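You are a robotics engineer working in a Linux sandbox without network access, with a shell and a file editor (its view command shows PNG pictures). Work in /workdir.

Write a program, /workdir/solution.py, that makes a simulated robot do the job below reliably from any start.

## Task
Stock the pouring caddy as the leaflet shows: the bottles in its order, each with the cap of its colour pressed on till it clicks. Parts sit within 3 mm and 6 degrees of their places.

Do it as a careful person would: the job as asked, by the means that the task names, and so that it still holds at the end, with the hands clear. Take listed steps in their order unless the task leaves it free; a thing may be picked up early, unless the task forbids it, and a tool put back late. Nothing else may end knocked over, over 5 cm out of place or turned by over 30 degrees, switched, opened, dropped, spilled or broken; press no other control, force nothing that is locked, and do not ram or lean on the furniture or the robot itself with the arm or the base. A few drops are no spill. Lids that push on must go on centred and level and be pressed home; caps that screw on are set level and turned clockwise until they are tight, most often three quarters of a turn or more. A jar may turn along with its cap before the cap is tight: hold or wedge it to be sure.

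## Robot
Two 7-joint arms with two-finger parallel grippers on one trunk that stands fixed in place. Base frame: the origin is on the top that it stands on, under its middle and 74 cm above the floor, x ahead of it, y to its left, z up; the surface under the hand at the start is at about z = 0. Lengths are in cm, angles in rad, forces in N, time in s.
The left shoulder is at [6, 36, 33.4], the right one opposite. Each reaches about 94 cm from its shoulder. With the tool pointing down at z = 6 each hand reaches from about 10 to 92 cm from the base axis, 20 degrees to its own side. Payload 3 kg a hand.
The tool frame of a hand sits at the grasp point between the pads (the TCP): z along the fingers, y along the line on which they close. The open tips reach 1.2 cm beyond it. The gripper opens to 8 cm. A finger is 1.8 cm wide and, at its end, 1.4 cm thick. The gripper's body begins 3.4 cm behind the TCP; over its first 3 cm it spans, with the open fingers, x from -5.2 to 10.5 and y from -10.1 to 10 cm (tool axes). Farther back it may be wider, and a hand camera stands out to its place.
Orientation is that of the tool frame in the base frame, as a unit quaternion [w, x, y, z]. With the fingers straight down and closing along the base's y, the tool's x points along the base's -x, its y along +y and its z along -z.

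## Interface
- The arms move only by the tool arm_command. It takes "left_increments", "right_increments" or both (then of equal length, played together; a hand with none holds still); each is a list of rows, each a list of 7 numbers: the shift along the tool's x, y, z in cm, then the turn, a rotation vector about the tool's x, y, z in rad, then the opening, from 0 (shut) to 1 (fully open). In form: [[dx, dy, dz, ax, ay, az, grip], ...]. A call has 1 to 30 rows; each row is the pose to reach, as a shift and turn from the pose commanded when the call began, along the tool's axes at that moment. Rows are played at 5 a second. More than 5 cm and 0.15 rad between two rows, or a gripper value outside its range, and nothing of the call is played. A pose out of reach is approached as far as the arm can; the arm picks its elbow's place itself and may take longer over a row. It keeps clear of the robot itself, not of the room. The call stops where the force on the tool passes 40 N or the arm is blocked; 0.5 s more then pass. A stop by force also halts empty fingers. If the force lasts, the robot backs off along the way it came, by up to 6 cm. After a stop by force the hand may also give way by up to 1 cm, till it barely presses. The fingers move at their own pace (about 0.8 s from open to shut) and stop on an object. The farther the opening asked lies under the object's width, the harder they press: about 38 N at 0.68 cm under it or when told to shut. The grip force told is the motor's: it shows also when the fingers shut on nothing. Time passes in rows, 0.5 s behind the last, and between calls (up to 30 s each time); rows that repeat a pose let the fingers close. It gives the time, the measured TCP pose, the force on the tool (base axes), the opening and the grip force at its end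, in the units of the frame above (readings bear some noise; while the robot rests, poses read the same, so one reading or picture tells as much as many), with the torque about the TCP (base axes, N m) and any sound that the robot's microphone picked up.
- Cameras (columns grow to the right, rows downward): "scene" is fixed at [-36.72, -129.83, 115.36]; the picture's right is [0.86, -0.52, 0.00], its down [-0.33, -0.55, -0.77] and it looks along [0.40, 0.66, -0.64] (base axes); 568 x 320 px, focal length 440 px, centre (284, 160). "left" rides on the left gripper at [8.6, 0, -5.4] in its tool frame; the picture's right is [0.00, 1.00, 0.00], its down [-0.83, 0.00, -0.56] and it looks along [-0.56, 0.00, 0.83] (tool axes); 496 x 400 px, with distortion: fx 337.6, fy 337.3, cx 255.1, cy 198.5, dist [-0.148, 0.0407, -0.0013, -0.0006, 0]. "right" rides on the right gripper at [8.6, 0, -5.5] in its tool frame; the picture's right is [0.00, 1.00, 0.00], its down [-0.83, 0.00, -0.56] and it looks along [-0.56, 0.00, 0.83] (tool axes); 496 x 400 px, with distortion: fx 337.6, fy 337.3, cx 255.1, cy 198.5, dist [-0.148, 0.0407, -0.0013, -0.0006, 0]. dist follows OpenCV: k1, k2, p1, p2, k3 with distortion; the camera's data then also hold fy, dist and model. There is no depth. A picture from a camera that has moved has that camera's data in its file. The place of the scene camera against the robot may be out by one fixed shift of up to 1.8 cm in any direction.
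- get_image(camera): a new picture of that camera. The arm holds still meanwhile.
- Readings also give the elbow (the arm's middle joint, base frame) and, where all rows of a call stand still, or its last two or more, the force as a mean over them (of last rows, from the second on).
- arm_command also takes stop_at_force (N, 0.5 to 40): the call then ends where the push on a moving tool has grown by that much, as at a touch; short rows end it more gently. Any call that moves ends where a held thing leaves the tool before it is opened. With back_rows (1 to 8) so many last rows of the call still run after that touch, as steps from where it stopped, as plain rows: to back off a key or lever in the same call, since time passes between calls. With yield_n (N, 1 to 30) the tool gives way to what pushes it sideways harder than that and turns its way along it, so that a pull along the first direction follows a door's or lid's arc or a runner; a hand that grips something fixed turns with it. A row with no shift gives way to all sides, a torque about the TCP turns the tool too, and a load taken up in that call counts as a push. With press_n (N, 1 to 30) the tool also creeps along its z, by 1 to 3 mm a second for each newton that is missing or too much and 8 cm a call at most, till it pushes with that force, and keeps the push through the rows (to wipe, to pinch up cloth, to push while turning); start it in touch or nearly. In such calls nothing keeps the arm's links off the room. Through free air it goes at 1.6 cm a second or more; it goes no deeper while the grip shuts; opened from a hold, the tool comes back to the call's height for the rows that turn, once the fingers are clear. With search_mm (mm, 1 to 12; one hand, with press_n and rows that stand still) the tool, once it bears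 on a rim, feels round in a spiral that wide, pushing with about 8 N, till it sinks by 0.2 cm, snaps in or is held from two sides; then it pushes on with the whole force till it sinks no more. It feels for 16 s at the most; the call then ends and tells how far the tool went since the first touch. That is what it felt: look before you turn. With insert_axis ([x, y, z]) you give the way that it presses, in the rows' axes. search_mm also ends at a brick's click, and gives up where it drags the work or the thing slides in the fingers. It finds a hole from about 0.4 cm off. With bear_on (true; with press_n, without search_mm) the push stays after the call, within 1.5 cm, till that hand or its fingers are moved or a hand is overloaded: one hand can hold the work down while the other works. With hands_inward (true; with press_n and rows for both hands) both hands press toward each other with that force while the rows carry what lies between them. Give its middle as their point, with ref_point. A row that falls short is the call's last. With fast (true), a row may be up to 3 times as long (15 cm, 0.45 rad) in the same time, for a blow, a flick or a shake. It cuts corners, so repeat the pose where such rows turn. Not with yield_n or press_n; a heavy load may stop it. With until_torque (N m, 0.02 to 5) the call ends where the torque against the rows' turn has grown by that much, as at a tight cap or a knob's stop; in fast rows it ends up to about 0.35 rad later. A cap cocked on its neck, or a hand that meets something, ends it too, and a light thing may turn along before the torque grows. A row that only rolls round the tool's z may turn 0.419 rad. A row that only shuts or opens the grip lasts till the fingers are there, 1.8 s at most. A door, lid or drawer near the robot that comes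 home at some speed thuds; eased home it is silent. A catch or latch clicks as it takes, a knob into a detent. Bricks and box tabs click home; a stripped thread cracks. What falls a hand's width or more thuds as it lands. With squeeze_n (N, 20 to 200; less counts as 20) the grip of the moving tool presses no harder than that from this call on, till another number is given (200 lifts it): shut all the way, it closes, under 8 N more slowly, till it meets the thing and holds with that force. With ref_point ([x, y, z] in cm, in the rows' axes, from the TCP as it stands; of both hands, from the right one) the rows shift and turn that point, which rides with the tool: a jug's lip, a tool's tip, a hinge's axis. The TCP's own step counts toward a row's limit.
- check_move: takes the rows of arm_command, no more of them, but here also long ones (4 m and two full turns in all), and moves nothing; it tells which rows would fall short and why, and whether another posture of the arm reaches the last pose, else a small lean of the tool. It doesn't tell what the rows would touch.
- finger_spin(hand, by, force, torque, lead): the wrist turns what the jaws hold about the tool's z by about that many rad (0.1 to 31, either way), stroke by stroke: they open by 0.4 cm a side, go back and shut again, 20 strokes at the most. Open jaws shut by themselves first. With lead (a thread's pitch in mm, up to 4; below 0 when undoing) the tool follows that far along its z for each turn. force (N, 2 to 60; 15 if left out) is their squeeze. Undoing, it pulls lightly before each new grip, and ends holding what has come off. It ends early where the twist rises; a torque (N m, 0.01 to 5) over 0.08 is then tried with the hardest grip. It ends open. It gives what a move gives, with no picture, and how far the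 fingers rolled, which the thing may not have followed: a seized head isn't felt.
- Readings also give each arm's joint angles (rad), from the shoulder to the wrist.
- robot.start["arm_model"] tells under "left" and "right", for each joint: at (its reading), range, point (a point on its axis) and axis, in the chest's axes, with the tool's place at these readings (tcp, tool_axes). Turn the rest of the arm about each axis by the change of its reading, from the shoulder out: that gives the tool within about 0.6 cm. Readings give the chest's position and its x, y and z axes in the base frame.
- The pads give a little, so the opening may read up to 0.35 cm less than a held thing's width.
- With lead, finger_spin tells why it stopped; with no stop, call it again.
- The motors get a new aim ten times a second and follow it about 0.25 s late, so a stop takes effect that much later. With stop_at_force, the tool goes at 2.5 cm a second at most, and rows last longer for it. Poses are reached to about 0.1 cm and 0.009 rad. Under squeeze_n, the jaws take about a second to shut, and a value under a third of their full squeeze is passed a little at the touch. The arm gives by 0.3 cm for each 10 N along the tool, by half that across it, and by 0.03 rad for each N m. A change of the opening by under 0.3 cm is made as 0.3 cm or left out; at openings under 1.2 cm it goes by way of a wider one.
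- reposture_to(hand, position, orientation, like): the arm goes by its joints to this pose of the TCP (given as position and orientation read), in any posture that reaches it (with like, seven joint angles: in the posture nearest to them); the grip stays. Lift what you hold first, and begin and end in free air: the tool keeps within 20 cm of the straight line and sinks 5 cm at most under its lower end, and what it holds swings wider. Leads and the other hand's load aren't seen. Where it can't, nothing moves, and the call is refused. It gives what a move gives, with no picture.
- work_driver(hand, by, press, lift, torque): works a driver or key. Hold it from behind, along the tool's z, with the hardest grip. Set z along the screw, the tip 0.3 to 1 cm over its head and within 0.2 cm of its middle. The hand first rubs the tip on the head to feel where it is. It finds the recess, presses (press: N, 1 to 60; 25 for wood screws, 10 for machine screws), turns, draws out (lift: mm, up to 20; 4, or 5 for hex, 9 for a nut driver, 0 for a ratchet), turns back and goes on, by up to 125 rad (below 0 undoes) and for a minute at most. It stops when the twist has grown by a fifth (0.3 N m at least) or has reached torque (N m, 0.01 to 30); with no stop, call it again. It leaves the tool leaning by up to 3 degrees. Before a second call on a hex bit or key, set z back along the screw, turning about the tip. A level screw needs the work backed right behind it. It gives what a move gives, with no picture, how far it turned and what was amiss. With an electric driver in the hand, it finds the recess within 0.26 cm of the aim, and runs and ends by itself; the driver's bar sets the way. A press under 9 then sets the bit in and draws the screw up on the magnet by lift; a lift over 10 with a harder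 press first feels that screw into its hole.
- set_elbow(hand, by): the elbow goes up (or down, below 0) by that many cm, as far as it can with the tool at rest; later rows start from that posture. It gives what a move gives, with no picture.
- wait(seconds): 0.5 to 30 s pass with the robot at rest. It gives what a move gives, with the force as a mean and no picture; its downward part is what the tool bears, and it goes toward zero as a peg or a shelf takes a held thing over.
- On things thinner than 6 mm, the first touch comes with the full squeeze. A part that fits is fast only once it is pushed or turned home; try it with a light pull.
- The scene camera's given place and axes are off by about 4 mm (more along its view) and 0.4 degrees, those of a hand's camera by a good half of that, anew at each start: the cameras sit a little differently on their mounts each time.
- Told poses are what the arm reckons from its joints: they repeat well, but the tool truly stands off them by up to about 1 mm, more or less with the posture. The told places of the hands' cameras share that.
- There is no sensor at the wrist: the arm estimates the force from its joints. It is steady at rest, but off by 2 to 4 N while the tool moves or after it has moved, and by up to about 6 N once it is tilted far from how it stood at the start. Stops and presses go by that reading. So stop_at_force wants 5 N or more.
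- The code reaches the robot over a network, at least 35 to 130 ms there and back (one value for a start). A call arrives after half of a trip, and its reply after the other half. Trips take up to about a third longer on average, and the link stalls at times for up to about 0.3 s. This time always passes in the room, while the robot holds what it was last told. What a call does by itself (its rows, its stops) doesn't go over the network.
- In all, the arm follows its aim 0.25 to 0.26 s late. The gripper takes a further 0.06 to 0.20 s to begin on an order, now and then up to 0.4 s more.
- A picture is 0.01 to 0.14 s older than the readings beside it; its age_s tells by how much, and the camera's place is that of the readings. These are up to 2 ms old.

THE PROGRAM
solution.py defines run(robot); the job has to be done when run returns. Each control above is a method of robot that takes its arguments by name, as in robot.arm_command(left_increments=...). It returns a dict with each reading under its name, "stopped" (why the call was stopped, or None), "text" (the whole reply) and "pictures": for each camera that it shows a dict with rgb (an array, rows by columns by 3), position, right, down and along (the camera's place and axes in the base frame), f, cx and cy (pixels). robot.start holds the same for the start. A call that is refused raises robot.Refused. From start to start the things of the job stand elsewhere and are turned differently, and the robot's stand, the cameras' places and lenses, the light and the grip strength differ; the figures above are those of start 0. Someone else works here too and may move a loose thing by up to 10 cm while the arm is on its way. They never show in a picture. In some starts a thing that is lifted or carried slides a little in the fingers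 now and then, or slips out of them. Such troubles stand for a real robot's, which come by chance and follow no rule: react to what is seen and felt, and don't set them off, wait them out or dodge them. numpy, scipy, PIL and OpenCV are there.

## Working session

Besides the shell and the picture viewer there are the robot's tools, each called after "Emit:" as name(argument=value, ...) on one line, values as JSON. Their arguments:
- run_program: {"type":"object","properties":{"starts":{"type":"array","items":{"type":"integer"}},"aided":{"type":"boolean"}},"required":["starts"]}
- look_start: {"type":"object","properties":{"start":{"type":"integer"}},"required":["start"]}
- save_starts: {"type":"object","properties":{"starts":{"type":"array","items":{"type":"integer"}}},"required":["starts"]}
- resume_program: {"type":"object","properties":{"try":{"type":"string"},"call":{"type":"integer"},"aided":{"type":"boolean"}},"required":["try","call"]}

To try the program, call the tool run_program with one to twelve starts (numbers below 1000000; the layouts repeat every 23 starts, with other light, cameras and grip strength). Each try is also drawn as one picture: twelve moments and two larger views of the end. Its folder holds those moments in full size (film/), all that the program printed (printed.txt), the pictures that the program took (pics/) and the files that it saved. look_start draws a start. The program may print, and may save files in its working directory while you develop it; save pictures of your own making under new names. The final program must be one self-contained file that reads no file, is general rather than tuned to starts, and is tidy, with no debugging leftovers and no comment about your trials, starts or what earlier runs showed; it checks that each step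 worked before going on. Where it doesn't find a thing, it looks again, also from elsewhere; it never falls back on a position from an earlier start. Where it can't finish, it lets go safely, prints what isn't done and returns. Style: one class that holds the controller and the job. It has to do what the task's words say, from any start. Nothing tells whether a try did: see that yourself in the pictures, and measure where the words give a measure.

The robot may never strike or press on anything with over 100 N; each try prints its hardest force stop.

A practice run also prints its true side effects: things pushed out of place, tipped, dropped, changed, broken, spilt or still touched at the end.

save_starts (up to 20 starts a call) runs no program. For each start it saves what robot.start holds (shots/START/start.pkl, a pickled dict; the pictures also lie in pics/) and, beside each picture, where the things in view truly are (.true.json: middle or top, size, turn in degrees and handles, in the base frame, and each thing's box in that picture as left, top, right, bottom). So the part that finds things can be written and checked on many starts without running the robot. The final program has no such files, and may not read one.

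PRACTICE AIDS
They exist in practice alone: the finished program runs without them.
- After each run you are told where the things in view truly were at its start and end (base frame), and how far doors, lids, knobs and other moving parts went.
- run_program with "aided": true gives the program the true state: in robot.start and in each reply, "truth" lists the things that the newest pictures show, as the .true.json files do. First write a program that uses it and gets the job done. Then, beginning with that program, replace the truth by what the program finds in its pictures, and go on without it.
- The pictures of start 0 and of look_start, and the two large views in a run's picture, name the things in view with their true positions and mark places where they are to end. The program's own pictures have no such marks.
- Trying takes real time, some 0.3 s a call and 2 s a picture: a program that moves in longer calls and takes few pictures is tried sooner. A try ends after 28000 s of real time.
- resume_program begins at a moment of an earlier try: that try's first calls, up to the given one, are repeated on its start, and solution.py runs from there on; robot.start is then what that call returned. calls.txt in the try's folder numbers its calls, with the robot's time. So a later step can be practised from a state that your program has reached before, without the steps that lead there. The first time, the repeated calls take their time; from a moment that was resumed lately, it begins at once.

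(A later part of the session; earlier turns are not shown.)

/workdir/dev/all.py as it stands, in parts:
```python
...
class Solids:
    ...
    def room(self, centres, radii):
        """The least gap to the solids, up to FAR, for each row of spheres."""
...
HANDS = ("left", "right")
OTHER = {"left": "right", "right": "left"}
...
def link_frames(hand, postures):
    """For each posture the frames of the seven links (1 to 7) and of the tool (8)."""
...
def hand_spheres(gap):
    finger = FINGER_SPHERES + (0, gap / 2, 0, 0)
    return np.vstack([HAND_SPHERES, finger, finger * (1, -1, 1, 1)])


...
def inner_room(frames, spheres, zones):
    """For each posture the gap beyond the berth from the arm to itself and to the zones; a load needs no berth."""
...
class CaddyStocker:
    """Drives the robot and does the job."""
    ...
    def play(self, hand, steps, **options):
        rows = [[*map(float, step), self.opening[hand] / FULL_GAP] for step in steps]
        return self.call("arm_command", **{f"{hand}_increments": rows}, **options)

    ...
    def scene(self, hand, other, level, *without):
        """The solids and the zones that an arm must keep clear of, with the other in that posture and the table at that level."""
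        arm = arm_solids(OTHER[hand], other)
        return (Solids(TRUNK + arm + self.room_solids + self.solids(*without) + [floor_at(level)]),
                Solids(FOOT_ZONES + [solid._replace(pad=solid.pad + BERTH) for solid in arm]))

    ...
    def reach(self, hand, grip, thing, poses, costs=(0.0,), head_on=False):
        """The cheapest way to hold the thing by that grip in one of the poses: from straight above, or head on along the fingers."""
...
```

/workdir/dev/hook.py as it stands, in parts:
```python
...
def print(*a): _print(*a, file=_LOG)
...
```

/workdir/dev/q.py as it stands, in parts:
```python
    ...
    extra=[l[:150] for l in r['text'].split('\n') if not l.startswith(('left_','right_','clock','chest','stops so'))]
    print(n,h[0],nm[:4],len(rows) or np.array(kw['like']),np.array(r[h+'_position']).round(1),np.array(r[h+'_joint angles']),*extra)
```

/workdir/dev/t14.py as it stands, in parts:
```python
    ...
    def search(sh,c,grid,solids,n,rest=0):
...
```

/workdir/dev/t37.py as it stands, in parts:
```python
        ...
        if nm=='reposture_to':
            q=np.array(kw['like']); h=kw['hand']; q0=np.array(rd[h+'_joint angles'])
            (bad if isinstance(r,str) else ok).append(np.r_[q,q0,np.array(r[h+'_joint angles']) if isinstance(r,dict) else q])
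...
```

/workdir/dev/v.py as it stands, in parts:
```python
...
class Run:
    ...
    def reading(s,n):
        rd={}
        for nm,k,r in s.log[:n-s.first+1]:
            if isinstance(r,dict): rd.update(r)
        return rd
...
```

```bash
cd /workdir/dev && cat > t44.py <<'E'
from v import *
import re
for d in sorted(glob.glob('/workdir/runs/01[4-7]_start*')):
    try: R=Run(os.path.basename(d))
    except Exception as e: continue
    last=None; prev=None
    for n,(nm,kw,r) in enumerate(R.log):
        if isinstance(r,dict) and nm=='arm_command':
            t=r['text']; m=re.search(r'out of reach.*?\(row \d+: (.*?); short by ([\d.]+) cm',t) ; b=re.search(r'blocked \((.*?)\)',r.get('stopped') or '')
            if m or b:
                h=[x for x in HANDS if x+'_increments' in kw][0]; q=np.array(r[h+'_joint angles'])
                fb=R.log[n-1][2].__class__ is str or (last==n-1)
                key=(m[1] if m else 'BLOCK '+b[1])[:40]
                if prev is None or np.abs(q-prev).max()>.15: print(d[-11:].replace('_start',':').lstrip('s/'),n,h[0],'fallback' if fb else '',key,q,np.array(r[h+'_position']).round(0))
                prev=q
            if R.log[n-1][2].__class__ is str or last==n-1: last=n
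E
python3 t44.py | cut -c1-170
```

```text
014:0 156 l  the arm would meet the robot's body [-1.32  1.03  1.92  3.03 -0.81  1.58 -2.58] [16. 26. 15.]
014:0 460 r fallback the arm would meet the robot's body [-0.54  0.41  1.51  2.86  2.65 -0.5  -1.92] [ 14. -23.  11.]
014:0 512 r  the arm would meet the robot's body [-0.22  0.42  1.17  2.82  2.62 -0.43 -1.97] [ 14. -23.   8.]
014:0 550 r  the arm would meet the robot's body [ 0.74  0.37  0.64  2.87  2.32 -0.29  1.08] [ 13. -24.   4.]
014:0 582 r fallback the arm would meet the robot's body [ 0.71  0.01 -0.09  2.86 -2.73 -0.39 -2.93] [ 16. -21.  11.]
014:0 855 r  the arm would meet the robot's body [-1.81  0.54  1.59  2.83  2.69 -0.53 -1.59] [ 23. -36.  12.]
014:0 880 r  the arm would meet the robot's body [-1.54  0.45  1.33  2.78  2.79 -0.52 -1.95] [ 23. -36.  11.]
014:1 489 r  the arm would meet the robot's body [ 0.21 -1.06  1.62  2.88 -2.44 -0.46  1.05] [ 15. -17.  13.]
014:1 566 r  the arm would meet the robot's body [ 0.2  -1.06  1.63  2.86 -2.47 -0.46  1.09] [ 15. -17.  13.]
014:1 921 r fallback the arm would meet the robot's body [ 1.18  0.54 -1.5   2.82 -2.6  -0.57  1.74] [ 21. -43.  11.]
014:1 931 r fallback the arm would meet the robot's body [-0.58  0.12 -0.42  2.82 -2.66 -0.53  0.14] [ 20. -44.  11.]
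014:1 958 r fallback joint 6, 7 at its end (1 is at the shoul [ 1.65  0.65 -1.41  1.83 -1.53 -0.56  2.09] [59.  7. 38.]
014:10 362 l  BLOCK forearm on something outside [-0.44  1.09  1.14  2.66  2.4  -0.37 -1.26] [10. 12.  5.]
014:11 157 l  the arm would meet the robot's body [ 2.21  0.64 -1.4   2.86 -2.49 -0.18 -2.23] [26. 28.  8.]
014:11 781 l fallback the arm would meet the other arm [ 0.59  1.45  1.56  1.24 -1.46  1.6  -0.53] [ 23. -36.  18.]
014:11 787 l fallback the arm would meet the other arm [ 0.6   1.25  1.31  1.26 -1.2   1.44  1.02] [ 24. -36.  19.]
014:11 797 l  the arm would meet the other arm [ 0.59  1.53  1.65  1.24 -1.56  1.67  1.05] [ 23. -36.  18.]
014:11 824 r  the arm would meet the robot's body [ 1.79  0.55 -1.59  2.82 -2.68 -0.53  1.55] [ 23. -36.  12.]
014:3 75 r  the arm would meet the robot's body [ 0.54  1.16  1.02  1.57 -0.77  0.84 -0.94] [19. 34. 10.]
014:3 609 l  the arm would meet the robot's body [ 0.03  0.49  0.81  2.68  2.71 -0.55 -2.4 ] [16. 24.  7.]
014:3 744 l fallback the arm would meet the robot's body [-1.45  1.06  1.86  3.01 -0.78  1.47  0.8 ] [17. 24. 15.]
014:3 768 l  the arm would meet the robot's body [-0.01  0.41  0.91  2.73  2.68 -0.5  -2.35] [16. 24.  8.]
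014:3 1141 l fallback the arm would meet the robot's body [-0.43  0.48  1.51  2.81  2.67 -0.54 -1.81] [12. 20. 11.]
014:3 1148 l fallback the arm would meet the robot's body [-0.33  0.47  1.43  2.79  2.73 -0.53  1.27] [11. 19. 11.]
014:3 1169 l  the arm would meet the robot's body [-2.15  0.65  1.86  3.03 -0.75  0.89 -2.33] [27. 34. 11.]
014:4 187 l  the arm would meet the robot's body [ 0.15 -0.11 -0.97  2.88  2.85 -0.35 -0.54] [17. 50. 11.]
014:4 510 l fallback the arm would meet the robot's body [-0.62  0.51  1.46  2.83  2.59 -0.55 -1.84] [15. 24. 11.]
014:6 150 l  the arm would meet the robot's body [ 0.48 -1.   -1.38  3.03 -0.85  1.46 -2.42] [19. 43. 13.]
014:6 741 r  the arm would meet the robot's body [ 1.09  0.09 -0.18  2.81  2.6  -0.52 -0.41] [ 24. -29.  12.]
014:6 841 r  the arm would meet the robot's body [ 0.93  0.1  -0.01  2.81  2.56 -0.52 -0.37] [ 24. -29.  12.]
014:6 889 r  the arm would meet the robot's body [ 1.02  0.1  -0.1   2.81  2.58 -0.52 -0.39] [ 24. -29.  12.]
014:7 54 r  the arm would meet the robot's body [ 0.37  1.09  1.28  2.06 -1.24  1.12  0.45] [ 7. 21. 11.]
014:7 157 l  the arm would meet the robot's body [ 2.45 -0.84 -1.42  3.02 -0.8   1.28 -2.42] [ 7. 21. 11.]
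014:7 681 l fallback the arm would meet the robot's body [-0.95  0.74  2.11  3.03 -0.97  0.88 -0.49] [11. 10. 15.]
014:7 959 l  the arm would meet the robot's body [-0.39 -0.6   1.81  2.99  2.26  0.34 -1.27] [26. 18.  8.]
014:7 968 l  the arm would meet the robot's body [-0.29 -0.75  1.84  3.02  2.24  0.44 -1.07] [26. 18.  8.]
014:8 180 l  the arm would meet the robot's body [-2.16  0.77  1.61  2.9  -0.37  1.48  0.73] [19. 35. 15.]
014:8 527 l  the arm would meet the robot's body [ 0.62  1.22  1.03  1.41 -1.09  1.14 -2.01] [ 23. -33.   7.]
014:8 655 r fallback the arm would meet the robot's body [ 1.08  0.12 -0.18  2.8  -2.76 -0.53  0.15] [ 10. -20.  11.]
014:9 400 l  the arm would meet the robot's body [ 0.24  0.01  0.29  2.88 -2.48 -0.38 -2.42] [17. 18. 11.]
014:9 845 l  the arm would meet the robot's body [-0.58  0.09 -0.24  2.83 -2.59 -0.53  0.27] [23. 41. 12.]
014:9 912 l  the arm would meet the robot's body [-0.73  0.09 -0.09  2.83 -2.62 -0.53  0.31] [23. 41. 12.]
014:9 1044 l  BLOCK arm near the robot's body [ 0.27  0.17 -1.1   2.9  -2.36 -0.22 -0.51] [23. 46.  7.]
014:9 1060 l  BLOCK arm near the robot's body [ 0.38  0.24 -1.2   2.89 -2.27 -0.26  1.26] [23. 47.  7.]
014:9 1103 l  BLOCK arm near the robot's body [ 0.15  0.19 -1.    2.9  -2.27 -0.21  1.22] [23. 47.  6.]
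014:9 1115 l fallback the arm would meet the robot's body [ 1.58  0.18 -0.54  2.79 -2.6  -0.53  0.06] [ 8. 19. 10.]
014:9 1131 l fallback the arm would meet the robot's body [ 1.54  0.15 -0.49  2.79 -2.62 -0.53 -3.04] [ 8. 18. 11.]
014:9 1219 l  the arm would meet the robot's body [-1.27  0.54  1.93  2.99 -0.91  1.64 -3.1 ] [22. 34. 15.]
015:10 88 l  the arm would meet the robot's body [ 0.42  0.93  1.02  2.16 -1.    0.51  0.67] [  6. -21.   8.]
015:10 90 l  the arm would meet the robot's body [ 0.48  0.9   1.    2.14 -1.05  0.6   0.52] [  5. -21.   7.]
015:10 132 l  the arm would meet the other arm [ 1.19  0.73  0.08  1.71 -0.45  0.2  -2.4 ] [ 27. -37.  14.]
015:10 134 l  the arm would meet the other arm [ 1.21  0.61  0.03  1.88 -0.49  0.08 -2.31] [ 26. -34.  16.]
015:10 136 l  the arm would meet the other arm [ 1.29  0.86 -0.08  1.55 -0.67  0.11 -2.58] [ 29. -40.  12.]
015:10 138 l  the arm would meet the other arm [ 1.19  0.85  0.08  1.54 -0.43  0.31 -2.49] [ 29. -39.  10.]
015:10 143 l  the arm would meet the other arm [ 0.56  0.69  0.89  2.03 -0.02  0.32 -1.41] [ 14. -30.  17.]
015:10 147 l  the arm would meet the other arm [ 0.58  0.58  0.84  2.07 -0.03  0.38 -1.33] [ 14. -28.  18.]
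015:10 149 l  the arm would meet the other arm [ 0.53  0.69  0.86  2.   -0.16  0.41 -1.61] [ 16. -29.  16.]
015:10 172 r  the arm would meet the other arm [ 0.45  0.64  1.01  2.01 -0.81  0.94 -0.05] [17. 22. 16.]
015:10 176 r  the arm would meet the other arm [ 0.44  0.59  1.06  2.01 -0.78  1.13 -0.17] [18. 19. 18.]
015:10 220 r  the arm would meet the other arm [ 0.27  0.94  1.28  1.92 -0.95  1.15  0.93] [18. 23. 17.]
015:10 247 r  the arm would meet the robot's body [ 1.39  0.38 -2.4   2.98  0.09  1.44 -1.93] [  9. -46.  16.]
015:10 255 r  the arm would meet the robot's body [-2.53  0.42  1.44  2.88 -2.48 -0.1  -1.79] [ 31. -48.  12.]
015:10 259 r  the arm would meet the robot's body [-2.47  0.61  1.27  2.87 -2.49 -0.02 -1.72] [ 32. -48.  12.]
015:10 275 r  the arm would meet the other arm [ 0.31  0.87  1.23  1.86 -0.48  1.66 -0.39] [15. 11. 19.]
015:10 277 r  the arm would meet the other arm [ 0.25  0.92  1.29  1.94 -0.65  1.7  -0.8 ] [16.  9. 18.]
015:10 279 r  the arm would meet the other arm [ 0.33  0.87  1.19  1.84 -0.48  1.6  -0.25] [15. 13. 18.]
015:10 281 r  the arm would meet the other arm [ 0.26  0.94  1.27  1.97 -0.59  1.6  -0.65] [14. 10. 16.]
015:10 333 l  the arm would meet the other arm [ 0.27  0.85  1.21  1.89 -0.33  1.   -0.44] [ 14. -25.  21.]
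015:10 339 l  the arm would meet the other arm [ 0.34  0.83  1.14  1.87 -0.19  1.05 -0.14] [ 12. -24.  20.]
015:10 384 l  the arm would meet the other arm [ 0.69  0.81  0.68  1.84 -0.21  0.44  1.8 ] [ 19. -31.  10.]
015:10 402 l  the arm would meet the robot's body [ 1.8   0.5  -1.79  2.86 -2.63 -0.17 -1.96] [31. 41. 12.]
015:10 424 r  the arm would meet the robot's body [-1.16  0.71  1.18  2.92 -2.38  0.17  0.57] [ 24. -15.   9.]
015:10 428 r  the arm would meet the robot's body [-1.01  0.67  1.23  2.88 -2.55  0.14  0.78] [ 23. -12.  10.]
015:10 460 r  the arm would meet the robot's body [-2.29 -1.35  1.31  2.88  0.65  2.14  1.68] [ 13. -45.  22.]
015:10 477 r  the arm would meet the robot's body [ 0.51  1.03  0.96  1.71 -0.44  1.13 -1.49] [16. 23.  8.]
015:10 484 r  the arm would meet the robot's body [ 0.28  1.45  1.37  1.71 -1.04  1.38 -1.3 ] [17. 24.  9.]
015:10 488 r  the arm would meet the robot's body [-0.81  0.08  1.65  2.93 -2.41 -0.19 -0.59] [ 11. -15.  10.]
015:10 489 r  the arm would meet the robot's body [-0.64 -0.01  1.51  2.9  -2.23 -0.29 -0.96] [ 11. -13.  11.]
015:10 535 r  the arm would meet the other arm [ 0.71  0.6   0.68  1.86 -0.27  0.93  0.34] [19. 24. 15.]
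015:10 537 r  the arm would meet the other arm [ 0.71  0.52  0.7   2.04 -0.29  0.78  0.35] [15. 22. 14.]
015:10 539 r  the arm would meet the other arm [ 0.7   0.65  0.69  1.76 -0.37  1.05 -0.03] [21. 25. 16.]
015:10 541 r  the arm would meet the other arm [ 0.72  0.56  0.67  1.88 -0.26  0.93  0.31] [19. 24. 16.]
015:10 567 l  the arm would meet the robot's body [ 0.72 -0.35  0.77  2.63  0.29  0.71  2.04] [11. -6. 24.]
015:10 575 l  the arm would meet the robot's body [ 1.05  1.   -1.38  2.98  0.96  1.4  -1.31] [12. 47.  8.]
015:10 598 l  the arm would meet the other arm [ 0.46  0.68  1.02  2.04 -0.78  0.75 -0.49] [ 14. -24.  15.]
015:10 609 l  the arm would meet the other arm [ 0.94  0.42  0.5   2.2  -0.84  0.2  -0.07] [  9. -26.  16.]
015:10 675 r  the arm would meet the other arm [ 0.35  1.06  1.15  1.8  -0.41  0.67 -2.48] [16. 32. 18.]
015:10 685 r  the arm would meet the other arm [0.77 0.92 0.74 1.52 0.4  0.58 1.74] [17. 41. 18.]
015:10 687 r  the arm would meet the other arm [0.55 0.81 0.92 1.82 0.58 0.51 1.58] [15. 34. 19.]
015:10 689 r  the arm would meet the other arm [0.65 0.82 0.82 1.72 0.36 0.54 1.49] [16. 36. 19.]
015:10 691 r  the arm would meet the other arm [0.56 0.61 0.84 1.84 0.59 0.61 1.86] [18. 33. 25.]
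015:10 697 r  the arm would meet the robot's body [ 0.59  0.66  0.77  2.17 -0.82  0.63  1.71] [15. 17.  6.]
015:10 703 r  the arm would meet the robot's body [ 0.92  0.55  0.47  2.12 -0.51  0.65  1.68] [16. 18.  7.]
015:10 747 r  the arm would meet the robot's body [ 1.32  0.39 -2.04  2.87 -2.68 -0.18  0.3 ] [ 23. -54.  13.]
015:10 749 r  the arm would meet the robot's body [ 1.01  0.52 -1.78  2.89 -2.41 -0.27  0.26] [ 21. -54.  11.]
015:10 751 r  the arm would meet the robot's body [ 1.61  0.44 -2.18  2.89 -2.82 -0.25  0.73] [ 24. -51.  14.]
015:10 810 l  the arm would meet the other arm [ 0.58  0.8   0.84  1.72  0.17  1.39 -2.79] [ 11. -20.  17.]
015:10 816 l  the arm would meet the other arm [ 0.61  0.88  0.79  1.71  0.13  1.29 -2.8 ] [ 12. -21.  12.]
015:10 824 l  the arm would meet the robot's body [ 2.53  0.5  -1.93  2.9  -2.42 -0.12  0.16] [30. 24. 12.]
015:10 835 l  the arm would meet the robot's body [ 1.41 -0.21 -2.24  2.95  2.05 -0.32 -3.13] [11. 55.  7.]
015:10 839 l  the arm would meet the robot's body [ 1.5  -0.3  -2.31  2.9   2.08 -0.43 -2.94] [10. 54.  6.]
015:10 883 l  the arm would meet the other arm [0.58 0.81 0.89 1.84 0.74 0.16 0.47] [ 21. -36.  19.]
015:10 885 l  the arm would meet the robot's body [ 0.36  0.96  1.2   2.11  0.82 -0.18  0.23] [ 16. -30.  16.]
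015:10 887 l  the arm would meet the other arm [ 0.22  1.08  1.34  2.05  0.94 -0.12  0.41] [ 19. -31.  20.]
015:10 889 l  the arm would meet the other arm [0.43 0.63 1.03 2.08 0.96 0.01 0.58] [ 20. -29.  21.]
015:10 912 r  the arm would meet the other arm [ 0.7   0.4   0.67  2.03 -0.33  0.84  0.7 ] [20. 22. 19.]
015:10 914 r  the arm would meet the other arm [ 0.58  0.39  0.78  1.99 -0.23  0.89  0.32] [20. 22. 22.]
015:10 918 r  the arm would meet the other arm [ 0.75  0.42  0.67  2.02 -0.42  0.93  0.53] [18. 20. 17.]
015:10 954 r  the arm would meet the robot's body [ 0.63  0.59  0.76  2.25 -0.49  0.55  1.71] [11. 16.  7.]
015:10 957 r  the arm would meet the robot's body [ 0.75  0.6   0.62  2.15 -0.59  0.53  1.88] [15. 20.  7.]
015:10 980 r  the arm would meet the other arm [0.47 0.66 0.94 1.89 0.35 1.3  1.93] [ 8. 19. 22.]
015:10 982 r  the arm would meet the robot's body [0.48 0.68 0.95 2.   0.34 1.08 1.71] [ 6. 19. 18.]
015:10 990 r  the arm would meet the other arm [ 0.68  1.52  1.33  0.98 -1.24  2.11  0.34] [28. 22.  7.]
015:10 1006 r  the arm would meet the other arm [ 0.49  1.2   1.16  1.48 -1.21  1.62 -0.4 ] [29. 24.  9.]
015:10 1010 r  the arm would meet the other arm [ 0.38  1.17  1.26  1.61 -1.2   1.6  -0.73] [28. 23. 13.]
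015:10 1012 r  the arm would meet the other arm [ 0.4   1.17  1.18  1.65 -1.22  1.59 -0.36] [28. 20.  9.]
015:10 1048 l fallback the arm would meet the robot's body [ 0.66  0.61  0.76  2.2  -0.74  0.58 -2.41] [ 11. -18.   7.]
015:10 1058 l fallback the arm would meet the robot's body [ 0.69  0.61  0.74  2.19 -0.78  0.56 -2.36] [ 11. -19.   7.]
015:10 1061 l  the arm would meet the other arm [-0.04  1.08  1.44  2.21 -0.66  0.7  -2.86] [ 12. -21.  22.]
015:10 1063 l  the arm would meet the other arm [ 0.09  1.    1.4   2.08 -0.55  0.81 -2.68] [ 11. -23.  23.]
015:10 1067 l  the arm would meet the other arm [ 0.02  0.89  1.44  2.3  -0.6   0.56 -2.52] [  8. -20.  23.]
015:10 1153 r  the arm would meet the robot's body [-0.05  0.36 -0.76  3.03  1.94 -0.56 -0.34] [ -2. -59.  16.]
015:10 1212 r  the arm would meet the other arm [ 0.07  0.56  1.37  2.09 -0.98  1.06 -3.27] [24. 19. 25.]
015:10 1214 r  the arm would meet the other arm [ 0.23  0.57  1.34  2.02 -1.01  1.21 -3.49] [20. 21. 26.]
015:10 1218 r  the arm would meet the other arm [ 0.12  0.52  1.35  2.12 -1.05  1.04 -3.27] [22. 20. 25.]
015:10 1230 r  the arm would meet the other arm [1.06 0.57 0.21 1.76 0.67 0.59 1.13] [25. 33. 19.]
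015:10 1232 r  the arm would meet the other arm [1.09 0.52 0.2  1.86 0.73 0.43 1.25] [25. 32. 19.]
015:10 1236 r  the arm would meet the other arm [0.6  0.56 0.72 2.02 0.49 0.38 1.58] [22. 29. 18.]
015:11 49 l  the arm would meet the robot's body [ 0.17 -0.25 -1.44  2.92  2.3  -0.26 -0.28] [ 8. 57.  9.]
015:11 77 l  the arm would meet the robot's body [ 0.14  1.25  1.38  2.16 -2.11  1.03  1.28] [ 17. -27.  15.]
015:11 83 l  the arm would meet the other arm [ 0.05  1.43  1.45  2.22 -2.2   1.07  1.81] [ 16. -26.  16.]
015:11 159 r  the arm would meet the robot's body [ 1.84  0.18 -0.86  2.91  0.4   1.1  -0.1 ] [ 11. -24.   7.]
015:11 199 r  the arm would meet the other arm [ 0.46  0.65  1.03  2.    0.34  0.87 -0.73] [ 6. 24. 21.]
015:11 203 r  the arm would meet the other arm [ 0.28  0.62  1.19  2.08  0.27  0.79 -1.14] [ 8. 23. 24.]
015:11 205 r  the arm would meet the robot's body [ 0.49  0.72  1.01  2.02  0.39  0.79 -0.68] [ 4. 24. 18.]
015:11 218 r  the arm would meet the other arm [ 0.11  1.06  1.51  2.1  -0.56  1.12 -0.5 ] [ 6. 18. 24.]
015:11 261 r  the arm would meet the robot's body [-1.9   1.03  1.71  3.03 -0.63  1.43 -2.59] [ 17. -28.  15.]
015:11 292 l  the arm would meet the other arm [ 0.85  0.26  0.56  2.14 -0.24  0.87  1.67] [ 16. -18.  20.]
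015:11 324 l  the arm would meet the robot's body [ 2.09 -0.35 -1.79  2.9  -2.42 -0.17  0.74] [20. 15. 12.]
< truncated lines 140-447 >
...:6 780 r  the arm would meet the robot's body [-0.76 -0.56 -1.75  2.96 -0.49  1.08  0.32] [  1. -49.   8.]
015:6 782 r  the arm would meet the robot's body [-0.26 -0.62 -2.15  2.8  -0.35  1.13  0.74] [  2. -50.   6.]
015:6 784 r  the arm would meet the robot's body [-0.79 -0.55 -1.79  2.9  -0.36  1.17  0.37] [ -1. -49.   9.]
015:6 794 r  the arm would meet the robot's body [ 0.38  0.88  1.1   2.05 -1.16  1.02 -2.13] [17. 20.  9.]
015:6 798 r  the arm would meet the other arm [ 0.35  0.92  1.15  2.01 -1.1   1.05 -2.32] [16. 21. 11.]
015:6 857 l  the arm would meet the other arm [ 1.23  0.62  0.08  1.86 -0.77  0.4  -0.35] [ 24. -31.  12.]
015:6 861 l  the arm would meet the other arm [ 1.33  0.71 -0.05  1.73 -0.76  0.45  0.03] [ 27. -33.  10.]
015:6 863 l  the arm would meet the other arm [ 1.18  0.73  0.15  1.71 -0.75  0.34 -0.38] [ 23. -36.  11.]
015:6 874 l  the arm would meet the other arm [ 0.36  0.5   1.15  2.24 -0.52  0.94  0.58] [  9. -14.  16.]
015:6 881 l  the arm would meet the robot's body [-2.11  0.78  1.87  2.88  2.46 -0.13 -2.49] [35. 34. 16.]
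015:6 980 r  the arm would meet the robot's body [-1.16 -0.2  -0.51  3.03  2.21  0.27 -1.32] [  4. -62.   9.]
015:6 990 r  the arm would meet the robot's body [ 0.27  1.18  1.19  2.11 -0.68  0.78 -0.45] [ 4. 19.  9.]
015:6 996 r  the arm would meet the robot's body [ 0.35  1.12  1.12  2.15 -0.74  0.6  -0.29] [ 2. 20.  8.]
015:6 1011 r  the arm would meet the robot's body [-1.7   0.83  1.88  2.9   2.34 -0.12 -0.69] [ 32. -22.  16.]
015:6 1047 r  the arm would meet the other arm [ 0.35  0.62  1.07  2.04 -0.33  0.84 -1.19] [15. 22. 19.]
015:6 1051 r  the arm would meet the other arm [ 0.42  0.77  1.04  1.94 -0.43  1.08 -1.57] [14. 20. 15.]
015:6 1058 r  the arm would meet the other arm [ 0.58  0.71  0.75  1.9  -0.1   0.31  0.46] [24. 32. 17.]
015:6 1060 r  the arm would meet the other arm [ 0.66  0.56  0.63  1.93 -0.15  0.44  0.58] [26. 29. 19.]
015:6 1062 r  the arm would meet the other arm [0.78 0.49 0.53 1.88 0.04 0.47 1.11] [26. 31. 23.]
015:6 1106 l  the arm would meet the robot's body [ 0.4   0.81  1.01  2.01  0.1   0.55 -0.75] [ 13. -27.  15.]
015:6 1108 l  the arm would meet the robot's body [ 0.46  0.78  0.93  1.96  0.19  0.7  -0.47] [ 14. -26.  14.]
015:6 1110 l  the arm would meet the robot's body [ 0.36  0.85  1.02  2.07  0.06  0.4  -0.88] [ 14. -27.  14.]
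015:6 1112 l  the arm would meet the other arm [ 0.5   0.8   0.92  1.82  0.12  0.67 -0.56] [ 17. -31.  18.]
015:6 1124 l  the arm would meet the robot's body [1.28 0.53 0.08 2.08 0.37 0.3  0.36] [ 20. -26.  10.]
015:6 1128 l  the arm would meet the other arm [ 1.4   0.4  -0.03  2.12  0.32  0.36  0.71] [ 19. -25.  15.]
015:6 1130 l  the arm would meet the robot's body [1.17 0.52 0.17 2.07 0.34 0.4  0.  ] [ 20. -25.  10.]
015:6 1143 l  the arm would meet the other arm [ 0.67  0.54  0.72  1.97 -0.63  0.88 -1.11] [ 21. -22.  15.]
015:6 1145 l  the arm would meet the other arm [ 0.75  0.48  0.64  2.   -0.57  0.9  -0.62] [ 21. -20.  15.]
015:6 1147 l  the arm would meet the other arm [ 0.59  0.55  0.81  1.99 -0.65  0.92 -1.59] [ 20. -22.  15.]
015:6 1156 l  the arm would meet the robot's body [-1.78  0.39 -0.09  2.77 -2.61 -0.36 -3.36] [ 9. 51.  5.]
015:6 1160 l  the arm would meet the robot's body [-1.8   0.38 -0.07  2.77 -2.62 -0.37 -3.41] [ 9. 51.  5.]
015:6 1162 l  the arm would meet the robot's body [-2.28  0.3   0.35  2.89 -2.43 -0.2  -3.44] [12. 53.  6.]
015:6 1168 l  the arm would meet the other arm [ 0.69  0.42  0.57  1.97 -2.43 -0.21 -3.14] [ 16. -23.  22.]
015:6 1170 l  the arm would meet the other arm [ 0.53  0.46  0.73  1.99 -2.44 -0.22 -3.12] [ 15. -23.  23.]
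015:6 1174 l  the arm would meet the other arm [ 0.74  0.49  0.55  1.91 -2.46 -0.2  -3.28] [ 15. -25.  21.]
015:6 1181 l  the arm would meet the robot's body [-0.22 -0.41 -1.97  2.84 -2.6   0.08 -1.81] [ 3. 63.  8.]
015:6 1185 l  the arm would meet the robot's body [-0.12 -0.41 -2.05  2.84 -2.62  0.1  -2.22] [ 3. 63.  7.]
015:6 1187 l  the arm would meet the robot's body [-0.33 -0.56 -1.97  2.88 -2.42  0.21 -1.91] [ 3. 64.  7.]
015:6 1196 l  the arm would meet the robot's body [-1.17  0.54  1.3   2.92 -2.36  0.14 -2.83] [25. 16.  9.]
015:6 1202 l  the arm would meet the robot's body [-1.33  0.48  1.39  2.94 -2.27  0.05 -2.54] [26. 17. 11.]
015:8 48 l  the arm would meet the robot's body [-1.62 -0.34  1.22  2.94  2.57 -0.23 -1.7 ] [18. 57. 15.]
015:8 97 l  the arm would meet the robot's body [0.38 0.78 0.98 2.2  0.04 0.71 1.41] [  7. -16.   9.]
015:8 102 l  the arm would meet the other arm [0.88 0.53 0.54 2.11 0.39 0.83 1.54] [  8. -18.  10.]
015:8 125 l  the arm would meet the other arm [ 0.23  0.92  1.36  2.23 -1.09  1.03 -1.39] [  7. -16.  14.]
015:8 133 l  the arm would meet the other arm [ 1.14  0.36  0.27  2.21 -0.4   0.56 -0.01] [ 15. -19.  12.]
015:8 169 r  the arm would meet the other arm [ 0.71  0.58  0.66  1.65  0.06  1.11 -0.04] [20. 28. 24.]
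015:8 171 r  the arm would meet the other arm [ 0.84  0.74  0.61  1.47 -0.04  1.1  -0.01] [19. 33. 20.]
015:8 173 r  the arm would meet the other arm [ 0.79  0.73  0.62  1.64 -0.02  0.89 -0.09] [19. 31. 16.]
015:8 179 r  the arm would meet the other arm [ 0.94  1.34  1.03  0.75 -1.01  1.44  0.53] [26. 40. 13.]
015:8 197 r  the arm would meet the robot's body [-2.05  0.31  1.49  2.88 -2.5  -0.1  -1.62] [ 32. -36.  11.]
015:8 201 r  the arm would meet the robot's body [-1.94  0.47  1.28  2.87 -2.51 -0.04 -1.65] [ 33. -36.  11.]
015:8 221 r  the arm would meet the robot's body [-0.29 -0.33  1.77  2.91  2.35 -0.06  0.1 ] [ 23. -16.  11.]
015:8 223 r  the arm would meet the robot's body [-0.17 -0.63  1.74  3.01  2.17  0.27  0.58] [ 25. -16.  10.]
015:8 285 r  the arm would meet the other arm [1.24 0.33 0.06 1.96 0.54 1.58 1.78] [ 8. 12. 23.]
015:8 287 r  the arm would meet the other arm [1.17 0.39 0.07 1.82 0.45 1.68 1.53] [13. 13. 24.]
015:8 413 r  the arm would meet the robot's body [ 0.84  1.21  0.86  1.06 -0.87  1.23 -2.86] [26. 38. 10.]
015:8 441 r  the arm would meet the robot's body [ 0.83 -0.81 -2.19  2.88 -2.5  -0.28 -3.22] [ 31. -40.  14.]
015:8 461 r  the arm would meet the robot's body [ 1.38 -0.64 -1.6   2.89  2.44 -0.26 -0.09] [ 26. -34.   9.]
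015:8 476 r  the arm would meet the robot's body [ 1.1   0.8   0.15  1.61 -0.9   0.14 -2.59] [27. 39. 14.]
015:8 478 r  the arm would meet the robot's body [ 1.23  0.79  0.    1.57 -1.04  0.11 -2.63] [27. 40. 15.]
015:8 511 l  the arm would meet the robot's body [ 0.74  0.99 -1.4   2.94  1.13  1.58 -0.92] [15. 46.  7.]
015:8 572 l  the arm would meet the other arm [ 0.82  0.48  0.65  1.8  -0.31  0.96 -1.38] [ 17. -28.  22.]
015:8 574 l  the arm would meet the other arm [ 0.56  0.83  0.98  1.76 -0.84  0.98 -1.32] [ 18. -29.  15.]
015:8 576 l  the arm would meet the other arm [ 0.56  0.9   1.13  1.54 -0.84  1.32 -1.54] [ 19. -30.  22.]
015:8 578 l  the arm would meet the other arm [ 0.47  0.83  1.15  1.73 -0.9   1.16 -1.52] [ 19. -28.  21.]
015:8 609 r  the arm would meet the other arm [ 0.55  1.37  1.36  1.34 -1.32  1.43  0.99] [23. 34. 13.]
015:8 644 r  the arm would meet the other arm [ 0.47  0.72  1.01  2.01  0.11  0.91 -0.37] [ 6. 21. 17.]
015:8 646 r  the arm would meet the other arm [ 0.26  0.55  1.19  2.09  0.15  1.03 -0.5 ] [ 7. 18. 23.]
015:8 656 r  the arm would meet the other arm [ 1.09  0.2   0.29  2.19  1.17  0.68 -1.71] [11. 24. 24.]
015:8 658 r  the arm would meet the other arm [ 1.12  0.12  0.29  2.24  0.99  0.58 -1.54] [12. 23. 25.]
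015:8 660 r  the arm would meet the other arm [ 1.08  0.21  0.31  2.15  1.11  0.63 -1.8 ] [13. 25. 25.]
015:8 662 r  the arm would meet the other arm [ 1.04  0.18  0.36  2.21  1.29  0.65 -1.9 ] [10. 24. 24.]
015:8 674 r  the arm would meet the other arm [ 0.6   0.99  1.03  1.45 -0.69  1.12 -0.02] [21. 34. 19.]
015:8 676 r  the arm would meet the other arm [ 0.54  0.9   0.97  1.67 -0.74  0.94  0.3 ] [21. 31. 15.]
015:8 678 r  the arm would meet the other arm [ 0.44  0.87  1.12  1.68 -0.74  1.06 -0.21] [20. 30. 21.]
015:8 680 r  the arm would meet the other arm [ 0.64  0.96  1.05  1.35 -0.71  1.3  -0.28] [22. 34. 22.]
015:8 690 r  the arm would meet the robot's body [-0.92  0.16  1.75  2.9   2.38 -0.23 -1.16] [ 24. -24.   9.]
015:8 701 r  the arm would meet the other arm [ 0.02  0.7   1.38  2.29 -1.29  0.62 -0.75] [15. 20. 21.]
015:8 703 r  the arm would meet the other arm [-0.01  0.7   1.36  2.34 -1.45  0.46 -0.69] [14. 20. 21.]
015:8 705 r  the arm would meet the other arm [ 0.08  0.7   1.35  2.23 -1.29  0.57 -0.55] [14. 23. 23.]
015:8 712 r  the arm would meet the robot's body [-2.81  0.57  1.91  2.9  -1.09  1.27 -1.67] [ 18. -58.  13.]
015:8 714 r  the arm would meet the robot's body [-2.85  0.53  1.96  2.92 -1.07  1.16 -1.3 ] [ 20. -58.  13.]
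015:8 716 r  the arm would meet the robot's body [-2.85  0.53  1.95  2.94 -1.    1.19 -1.53] [ 19. -56.  12.]
015:8 750 l  the arm would meet the robot's body [ 1.38  0.55  0.08  2.24  0.11 -0.1  -1.37] [ 14. -25.   8.]
015:8 752 l  the arm would meet the robot's body [ 1.32  0.5   0.13  2.11  0.12  0.15 -1.33] [ 15. -28.  12.]
015:8 754 l  the arm would meet the robot's body [ 1.41  0.54  0.05  2.18  0.15 -0.14 -1.35] [ 15. -28.  12.]
015:8 762 l  the arm would meet the other arm [ 0.33  0.86  1.11  2.13 -0.06 -0.05 -1.4 ] [ 16. -32.  22.]
015:8 766 l  the arm would meet the other arm [ 0.26  0.98  1.18  2.09 -0.1  -0.05 -1.58] [ 18. -33.  23.]
015:8 768 l  the arm would meet the other arm [ 0.43  0.82  1.05  2.11  0.1  -0.06 -1.28] [ 15. -32.  20.]
015:8 774 l fallback the arm would meet the robot's body [ 0.84  0.73  0.56  2.1   0.1  -0.16 -1.23] [ 18. -30.   9.]
015:8 783 l fallback the arm would meet the robot's body [ 0.87  0.79  0.53  2.11  0.03 -0.41 -1.41] [ 18. -30.  10.]
015:8 799 l  the arm would meet the other arm [ 0.98  0.91  0.37  1.55 -0.7   0.17 -2.03] [ 24. -41.  11.]
015:8 801 l  the arm would meet the other arm [ 0.85  0.95  0.57  1.49 -0.62  0.47 -2.3 ] [ 24. -40.  11.]
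015:8 803 l  the arm would meet the other arm [ 0.96  1.    0.44  1.45 -0.62  0.34 -2.15] [ 24. -41.   9.]
015:8 840 l  the arm would meet the other arm [ 0.24  0.86  1.21  2.25 -0.6   0.46  1.32] [  6. -22.  16.]
015:8 842 l  the arm would meet the robot's body [-0.01  0.8   1.31  2.62 -0.68  0.29  1.32] [  3. -10.  15.]
015:8 844 l  the arm would meet the other arm [ 0.29  0.72  1.25  2.21 -0.66  0.5   1.27] [  5. -23.  20.]
015:8 873 r  the arm would meet the other arm [ 0.26  0.99  1.31  2.   -0.36  1.14 -0.4 ] [ 5. 18. 19.]
015:8 877 r  the arm would meet the other arm [ 0.25  0.94  1.32  1.87 -0.32  1.28 -0.35] [10. 20. 23.]
015:8 879 r  the arm would meet the other arm [ 0.3   0.83  1.25  1.93 -0.27  1.31 -0.07] [ 9. 17. 21.]
015:8 894 r  the arm would meet the other arm [ 1.39  0.3  -0.21  2.21 -0.9  -0.02 -1.84] [24. 25. 22.]
015:8 896 r  the arm would meet the other arm [ 1.24  0.32 -0.03  2.19 -0.67  0.1  -1.89] [25. 26. 21.]
015:8 917 r  the arm would meet the other arm [ 0.38  0.74  0.93  1.97 -0.22  0.33  0.3 ] [24. 30. 19.]
015:8 923 r  the arm would meet the other arm [ 0.4   0.79  0.94  1.95 -0.29  0.34  0.1 ] [23. 31. 18.]
015:8 945 r  the arm would meet the other arm [ 1.22  0.42  0.14  2.04  0.6   0.55 -3.07] [17. 26. 15.]
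015:8 947 r  the arm would meet the other arm [ 1.26  0.42  0.13  2.08  0.69  0.45 -2.85] [16. 26. 15.]
015:8 949 r  the arm would meet the other arm [ 1.2   0.54  0.14  1.93  0.65  0.59 -3.01] [18. 28. 12.]
015:8 968 r  the arm would meet the other arm [ 0.76  1.02  0.72  1.52 -0.67  0.53 -2.1 ] [21. 39. 10.]
015:8 972 r  the arm would meet the other arm [ 0.75  1.15  0.82  1.33 -0.81  0.75 -1.85] [23. 40.  9.]
015:8 974 r  the arm would meet the other arm [ 0.42  0.87  0.92  1.92 -0.92  0.36 -1.82] [21. 31. 15.]
015:8 986 l  the arm would meet the other arm [ 1.4   0.41 -0.17  1.88 -0.25  0.68  0.68] [ 30. -27.  22.]
015:8 988 l  the arm would meet the other arm [ 1.41  0.54 -0.17  1.73 -0.34  0.68  0.64] [ 30. -31.  20.]
015:8 990 l  the arm would meet the other arm [ 1.33  0.35 -0.1   1.96 -0.26  0.66  0.55] [ 29. -25.  22.]
015:8 1042 l fallback the arm would meet the robot's body [0.69 0.82 0.62 1.87 0.89 0.68 0.29] [ 16. -28.   8.]
015:8 1049 l fallback the arm would meet the robot's body [0.8  0.79 0.51 1.83 0.87 0.76 0.81] [ 16. -28.   8.]
015:8 1063 l  the arm would meet the robot's body [ 0.54 -0.58 -2.16  2.91 -0.62  1.05  0.65] [11. 46.  4.]
015:8 1094 l  the arm would meet the other arm [ 0.57  0.5   0.97  2.08 -0.37  1.32 -1.37] [ 10. -11.  16.]
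015:8 1100 l  the arm would meet the other arm [ 0.65  0.58  0.87  2.09 -0.38  1.29 -1.13] [ 10. -10.  12.]
015:8 1113 r  the arm would meet the other arm [0.76 0.94 0.63 1.35 0.28 1.5  1.03] [17. 28. 17.]
015:8 1115 r  the arm would meet the other arm [0.81 0.96 0.55 1.31 0.4  1.61 1.5 ] [15. 26. 16.]
015:8 1117 r  the arm would meet the robot's body [0.81 1.08 0.64 1.16 0.15 1.6  0.85] [18. 28. 14.]
015:8 1135 r  the arm would meet the robot's body [-2.74  0.48  1.93  2.96 -0.94  1.14 -2.43] [ 19. -53.  11.]
015:8 1142 r  the arm would meet the robot's body [ 0.34  0.98  1.12  2.24  0.54 -0.12 -2.08] [13. 25. 11.]
015:8 1144 r  the arm would meet the robot's body [ 0.37  0.99  1.13  2.19  0.75 -0.14 -1.78] [13. 26. 11.]
015:8 1147 r  the arm would meet the robot's body [ 0.27  1.03  1.12  2.29  0.32 -0.11 -2.31] [12. 24. 11.]
015:8 1161 r  the arm would meet the other arm [ 1.35  0.43 -0.01  1.87  0.28  1.09 -1.39] [16. 22. 17.]
015:8 1165 r  the arm would meet the other arm [ 0.47  0.89  1.02  1.81 -0.42  1.07 -0.79] [14. 24. 13.]
015:8 1192 r  the arm would meet the other arm [ 0.9   0.42  0.48  1.93  0.01  0.99 -0.38] [16. 22. 19.]
015:8 1203 r  the arm would meet the robot's body [ 0.51  1.12  1.09  1.51 -0.62  1.68  1.34] [19. 19. 12.]
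015:8 1218 r  the arm would meet the other arm [ 0.21  1.05  1.18  2.17 -0.35  0.57  0.96] [ 7. 21. 13.]
015:8 1220 r  the arm would meet the other arm [ 0.23  0.9   1.22  2.2  -0.17  0.55  1.32] [ 6. 22. 16.]
016:13 277 l  the arm would meet the robot's body [ 0.53 -0.6  -1.35  3.01 -0.83  1.19 -2.77] [18. 46. 10.]
016:4 223 l  joint 4 at its end (1 is at the shoulder [-0.83  0.04  1.47  3.03 -0.32  0.12 -2.27] [28. 16.  7.]
016:8 39 l fallback the arm would meet the other arm [ 0.77  1.42  1.47  0.8  -1.13  1.84 -2.24] [ 26. -34.  19.]
017:15 675 l fallback the arm would meet the other arm [ 0.82  1.31  1.12  0.73 -1.06  1.48 -1.93] [ 34. -38.  18.]
017:15 1091 l  the arm would meet the other arm [ 0.6   1.09  1.01  1.31 -0.9   1.51  0.08] [ 29. -28.  14.]
017:20 816 l  BLOCK arm near the robot's body [-1.28  0.1   1.87  2.98 -0.84  0.22  1.4 ] [28. 15.  8.]
017:5 292 l fallback the arm can't take that pose from this p [ 0.51 -0.   -0.06  2.66  1.38 -0.18 -0.87] [51. 28. 19.]
017:6 91 l  the arm would meet the robot's body [-2.57  0.75  1.94  3.01 -0.84  1.09 -2.62] [26. 43. 13.]
017:6 232 l  the arm would meet the robot's body [ 0.54 -0.69 -1.39  3.03 -0.76  1.18 -2.55] [19. 43. 10.]
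```

```bash
cd /workdir/dev && cat > t45.py <<'E'
from v import *
for d in sorted(glob.glob(f'/workdir/runs/{sys.argv[1]}_start*')):
    R=Run(os.path.basename(d)); q={}; tot=0; seen=[]
    for n,(nm,kw,r) in enumerate(R.log):
        if isinstance(r,dict):
            for h in HANDS:
                if h+'_joint angles' in r: q[h]=np.array(r[h+'_joint angles'])
        if nm=='reposture_to':
            tot+=1
            if isinstance(r,str):
                h=kw['hand']; g=np.array(kw['like']); c=CaddyStocker(type('R',(),dict(start=R.reading(n))))
                if any(np.abs(g-x).max()<.15 for x in seen): continue
                seen.append(g); path=np.linspace(q[h],g,20); room=inner_room(link_frames(h,path),hand_spheres(8),c.scene(h,q[OTHER[h]],0)[1])
                print(d.split('start')[1],n,h[0],q[h].round(1),'>',g,f'z{kw["position"][2]:.0f} room {room[0]:.1f} {room.min():.1f} {room[-1]:.1f}',r[:12] if 'no way' not in r else '')
    print('total',tot)
E
python3 t45.py 017 | sed 's/  */ /g; s/\[ /[/g' | cut -c1-150
```

```text
1 354 l [-2.3 0.9 1.6 2.7 -0. 0.9 0.7] > [-1.65 1.27 1.93 2.87 -0.39 1.02 -2.35] z28 room 5.0 4.0 4.0 
1 725 r [0.4 0.2 0.5 2.8 2.6 -0.2 0.9] > [0.26 -0.16 0.13 2.31 1.79 0.11 0.7 ] z39 room 4.8 4.8 5.0 
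1 1599 r [1.1 0.7 -0.9 2.1 1.9 -0.2 1.5] > [0.25 -0.04 -0.31 2.32 1.83 0.27 0.13] z31 room 5.0 5.0 5.0 
total 549
15 101 l [-1.1 -0.2 1.6 2.8 -2.6 -0.4 0.2] > [-1. 0.09 1.55 2.5 -1.74 0.15 -0.01] z21 room 3.1 3.1 5.0 
15 105 l [-1.2 -0.2 1.7 2.4 -1.9 -0.1 0.3] > [-0.97 0.07 1.69 2.42 -1.2 0.36 -0.13] z26 room 5.0 5.0 5.0 
15 108 l [-1.1 -0.8 1.5 2.2 -1.8 -0.5 0.8] > [-0.84 -0.56 1.44 2.28 -1.14 -0.08 0.25] z35 room 5.0 5.0 5.0 
15 112 l [-1. -0.9 1.4 2.1 -1.8 -0.4 1.1] > [-0.54 -0.75 0.96 2.3 -1.16 -0.04 0.88] z53 room 5.0 5.0 5.0 
15 116 l [-0.9 -1.1 1. 2.1 -1.7 -0.5 1.8] > [-0.55 -0.88 0.76 2.31 -1.11 -0.08 1.46] z63 room 5.0 5.0 5.0 
15 670 l [0.8 0.3 0.1 0.7 0.4 1.1 -2. ] > [1.2 1.06 0.02 0.81 -0.02 1.28 -2.19] z18 room 5.0 4.1 4.1 
15 785 r [0.4 0.1 -0.9 2.6 -1.8 -0.2 -0.2] > [0.24 -0.08 -0.33 2.32 -1.17 0.04 0.06] z37 room 5.0 5.0 5.0 
15 915 r [0.9 -0.2 -0.4 2.5 -1.5 -0.1 -2.3] > [1.47 -0.27 -0.72 2.4 -2.36 -0.39 -2.87] z34 room 5.0 5.0 5.0 
15 978 r [0.7 0.2 -1.2 2.7 -2.6 -0.4 -0.7] > [0.45 -0.07 -0.69 2.69 -1.78 -0.12 -0.62] z18 room 5.0 5.0 5.0 
15 982 r [0.6 -0. -0.8 2.5 -2.4 -0.2 0. ] > [0.19 -0.36 -0.17 2.7 -0.94 0.18 -0.52] z32 room 5.0 5.0 5.0 
15 1021 r [0.6 -0.8 0.4 2.8 1.8 0.1 0.2] > [0.88 -1.47 0.06 2.84 1.41 0.37 -0.18] z65 room 5.0 5.0 5.0 
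total 346
18 125 l [-2.2 -0.3 1.7 2.7 -2.5 -0.5 -1.8] > [-2.03 0.27 1.84 2.5 -1.74 0.17 -2.14] z27 room 4.8 4.8 5.0 
18 897 l [1.2 -0.1 -0. 2.5 1.7 -0.2 -1.9] > [1.74 -0.22 -0.74 2.56 2.44 -0.41 -2.36] z22 room 5.0 5.0 5.0 
total 292
20 327 l [-0.9 -0. 1.2 2.6 2.2 -0.2 0. ] > [-0.04 -0.21 0.71 2.49 1.69 0.05 -0.1 ] z31 room 5.0 5.0 5.0 
20 436 l [0.4 0.1 0.1 2.3 -1.2 0.2 -2.2] > [0.29 -0.11 -0.48 2.47 -2.12 -0.3 -1.38] z27 room 5.0 5.0 5.0 
20 664 l [0.5 0.2 -0.2 1.9 -2. -0.1 1.9] > [0.41 -0.04 -0.7 2.51 -2.4 -0.43 1.66] z21 room 5.0 5.0 5.0 
20 818 l [-1.6 0.7 2.2 3. -0.9 0.9 1.4] > [-1.28 1.32 1.86 2.9 -1.25 1.39 1.62] z19 room 2.9 2.7 3.3 
total 345
5 177 l [1.1 -0.3 -1.7 2.8 -2.2 -0.4 -1.3] > [1.29 -0.92 -1.63 2.87 -1.82 -0.43 -1.78] z33 room 2.9 2.9 4.2 
5 180 l [1.3 -1.1 -1.6 2.8 -2.1 -0.3 -1.5] > [1.76 -1.05 -1.35 2.89 -1.41 0.43 -1.22] z26 room 4.3 4.3 5.0 
5 183 l [1.5 -0.7 -1.4 2.8 -1.6 -0.2 -1.2] > [1.88 -0.92 -1.22 2.87 -1.31 0.56 -1.98] z25 room 5.0 5.0 5.0 
5 185 l [1.5 -0.4 -1.1 2.7 -1.8 -0.3 -1. ] > [1.79 -0.7 -1.04 2.84 -1.32 0.43 -0.65] z26 room 5.0 5.0 5.0 
5 283 l [0.2 0. 0.1 2.6 1. 0.1 -0. ] > [-0.3 0.06 0.69 2.47 1.82 -0.14 -1.19] z21 room 5.0 5.0 5.0 
5 288 l [0.2 0. 0.2 2.5 1.7 -0.1 -1. ] > [-0.56 0.1 0.98 2.35 2.62 -0.35 -2.34] z20 room 5.0 5.0 5.0 
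5 620 l [0.8 0.1 -0.5 2.4 -1.7 -0.1 -2.3] > [0.8 0.17 -0.84 2.23 -2.59 -0.3 -2.02] z21 room 5.0 5.0 5.0 
5 679 l [1. 0.1 -0.3 2.3 -1.7 0.1 -1. ] > [1.33 -0.11 -0.77 2.55 -2.3 -0.26 -0.95] z22 room 5.0 5.0 5.0 
total 448
6 151 l [1.4 0.3 -2. 2.8 -2.6 -0.5 -0.8] > [1.05 -0.06 -1.81 2.36 -2.17 -0.22 -0.64] z25 room 0.8 0.8 5.0 
6 154 l [1.4 0. -2.2 2.4 -1.8 -0.3 -1. ] > [1.18 -0.53 -1.43 2.61 -1.55 0.47 -0.45] z21 room 5.0 5.0 5.0 
6 338 r [0.6 -0.3 0.2 2.7 0.2 0.7 -1. ] > [0.18 -0.97 -0.32 2.35 -0.37 0.8 -0.81] z66 room 5.0 5.0 5.0 
6 387 l [-0.3 -0. -0.3 2.6 -2.1 -0.1 -1.2] > [-1.57 -0.05 0.24 2.72 -2.73 -0.4 -1.35] z14 room 5.0 5.0 5.0 
6 390 l [-0.2 -0.2 -0.8 3. -1.1 -0.1 -2.6] > [-0.63 -0.02 -0.54 2.81 -1.85 -0.25 -2.46] z14 room 5.0 5.0 5.0 
6 616 l [-0.3 0.1 0.4 2.3 -1.1 -0. -3.1] > [-1.15 -0.24 0.26 2.61 -1.9 -0.45 -2.78] z29 room 5.0 5.0 5.0 
6 645 l [-0.7 -0.4 0.8 2.7 -1.5 0.4 -2. ] > [-0.49 -0.7 1.28 2.75 -2.31 -0.09 -3.04] z18 room 5.0 4.4 4.4 
6 856 l [-0.4 0.2 -0.9 2.6 -2.7 -0.4 -1. ] > [0.01 -0.15 -0.92 2.33 -2.72 -0.45 -1.53] z28 room 5.0 5.0 5.0 
6 1115 l [1.4 -0.1 -0.1 2.6 1.9 -0. -0.8] > [1.34 0.1 -0.2 2.76 2.3 -0.44 -0.69] z12 room 5.0 5.0 5.0 
total 344
```

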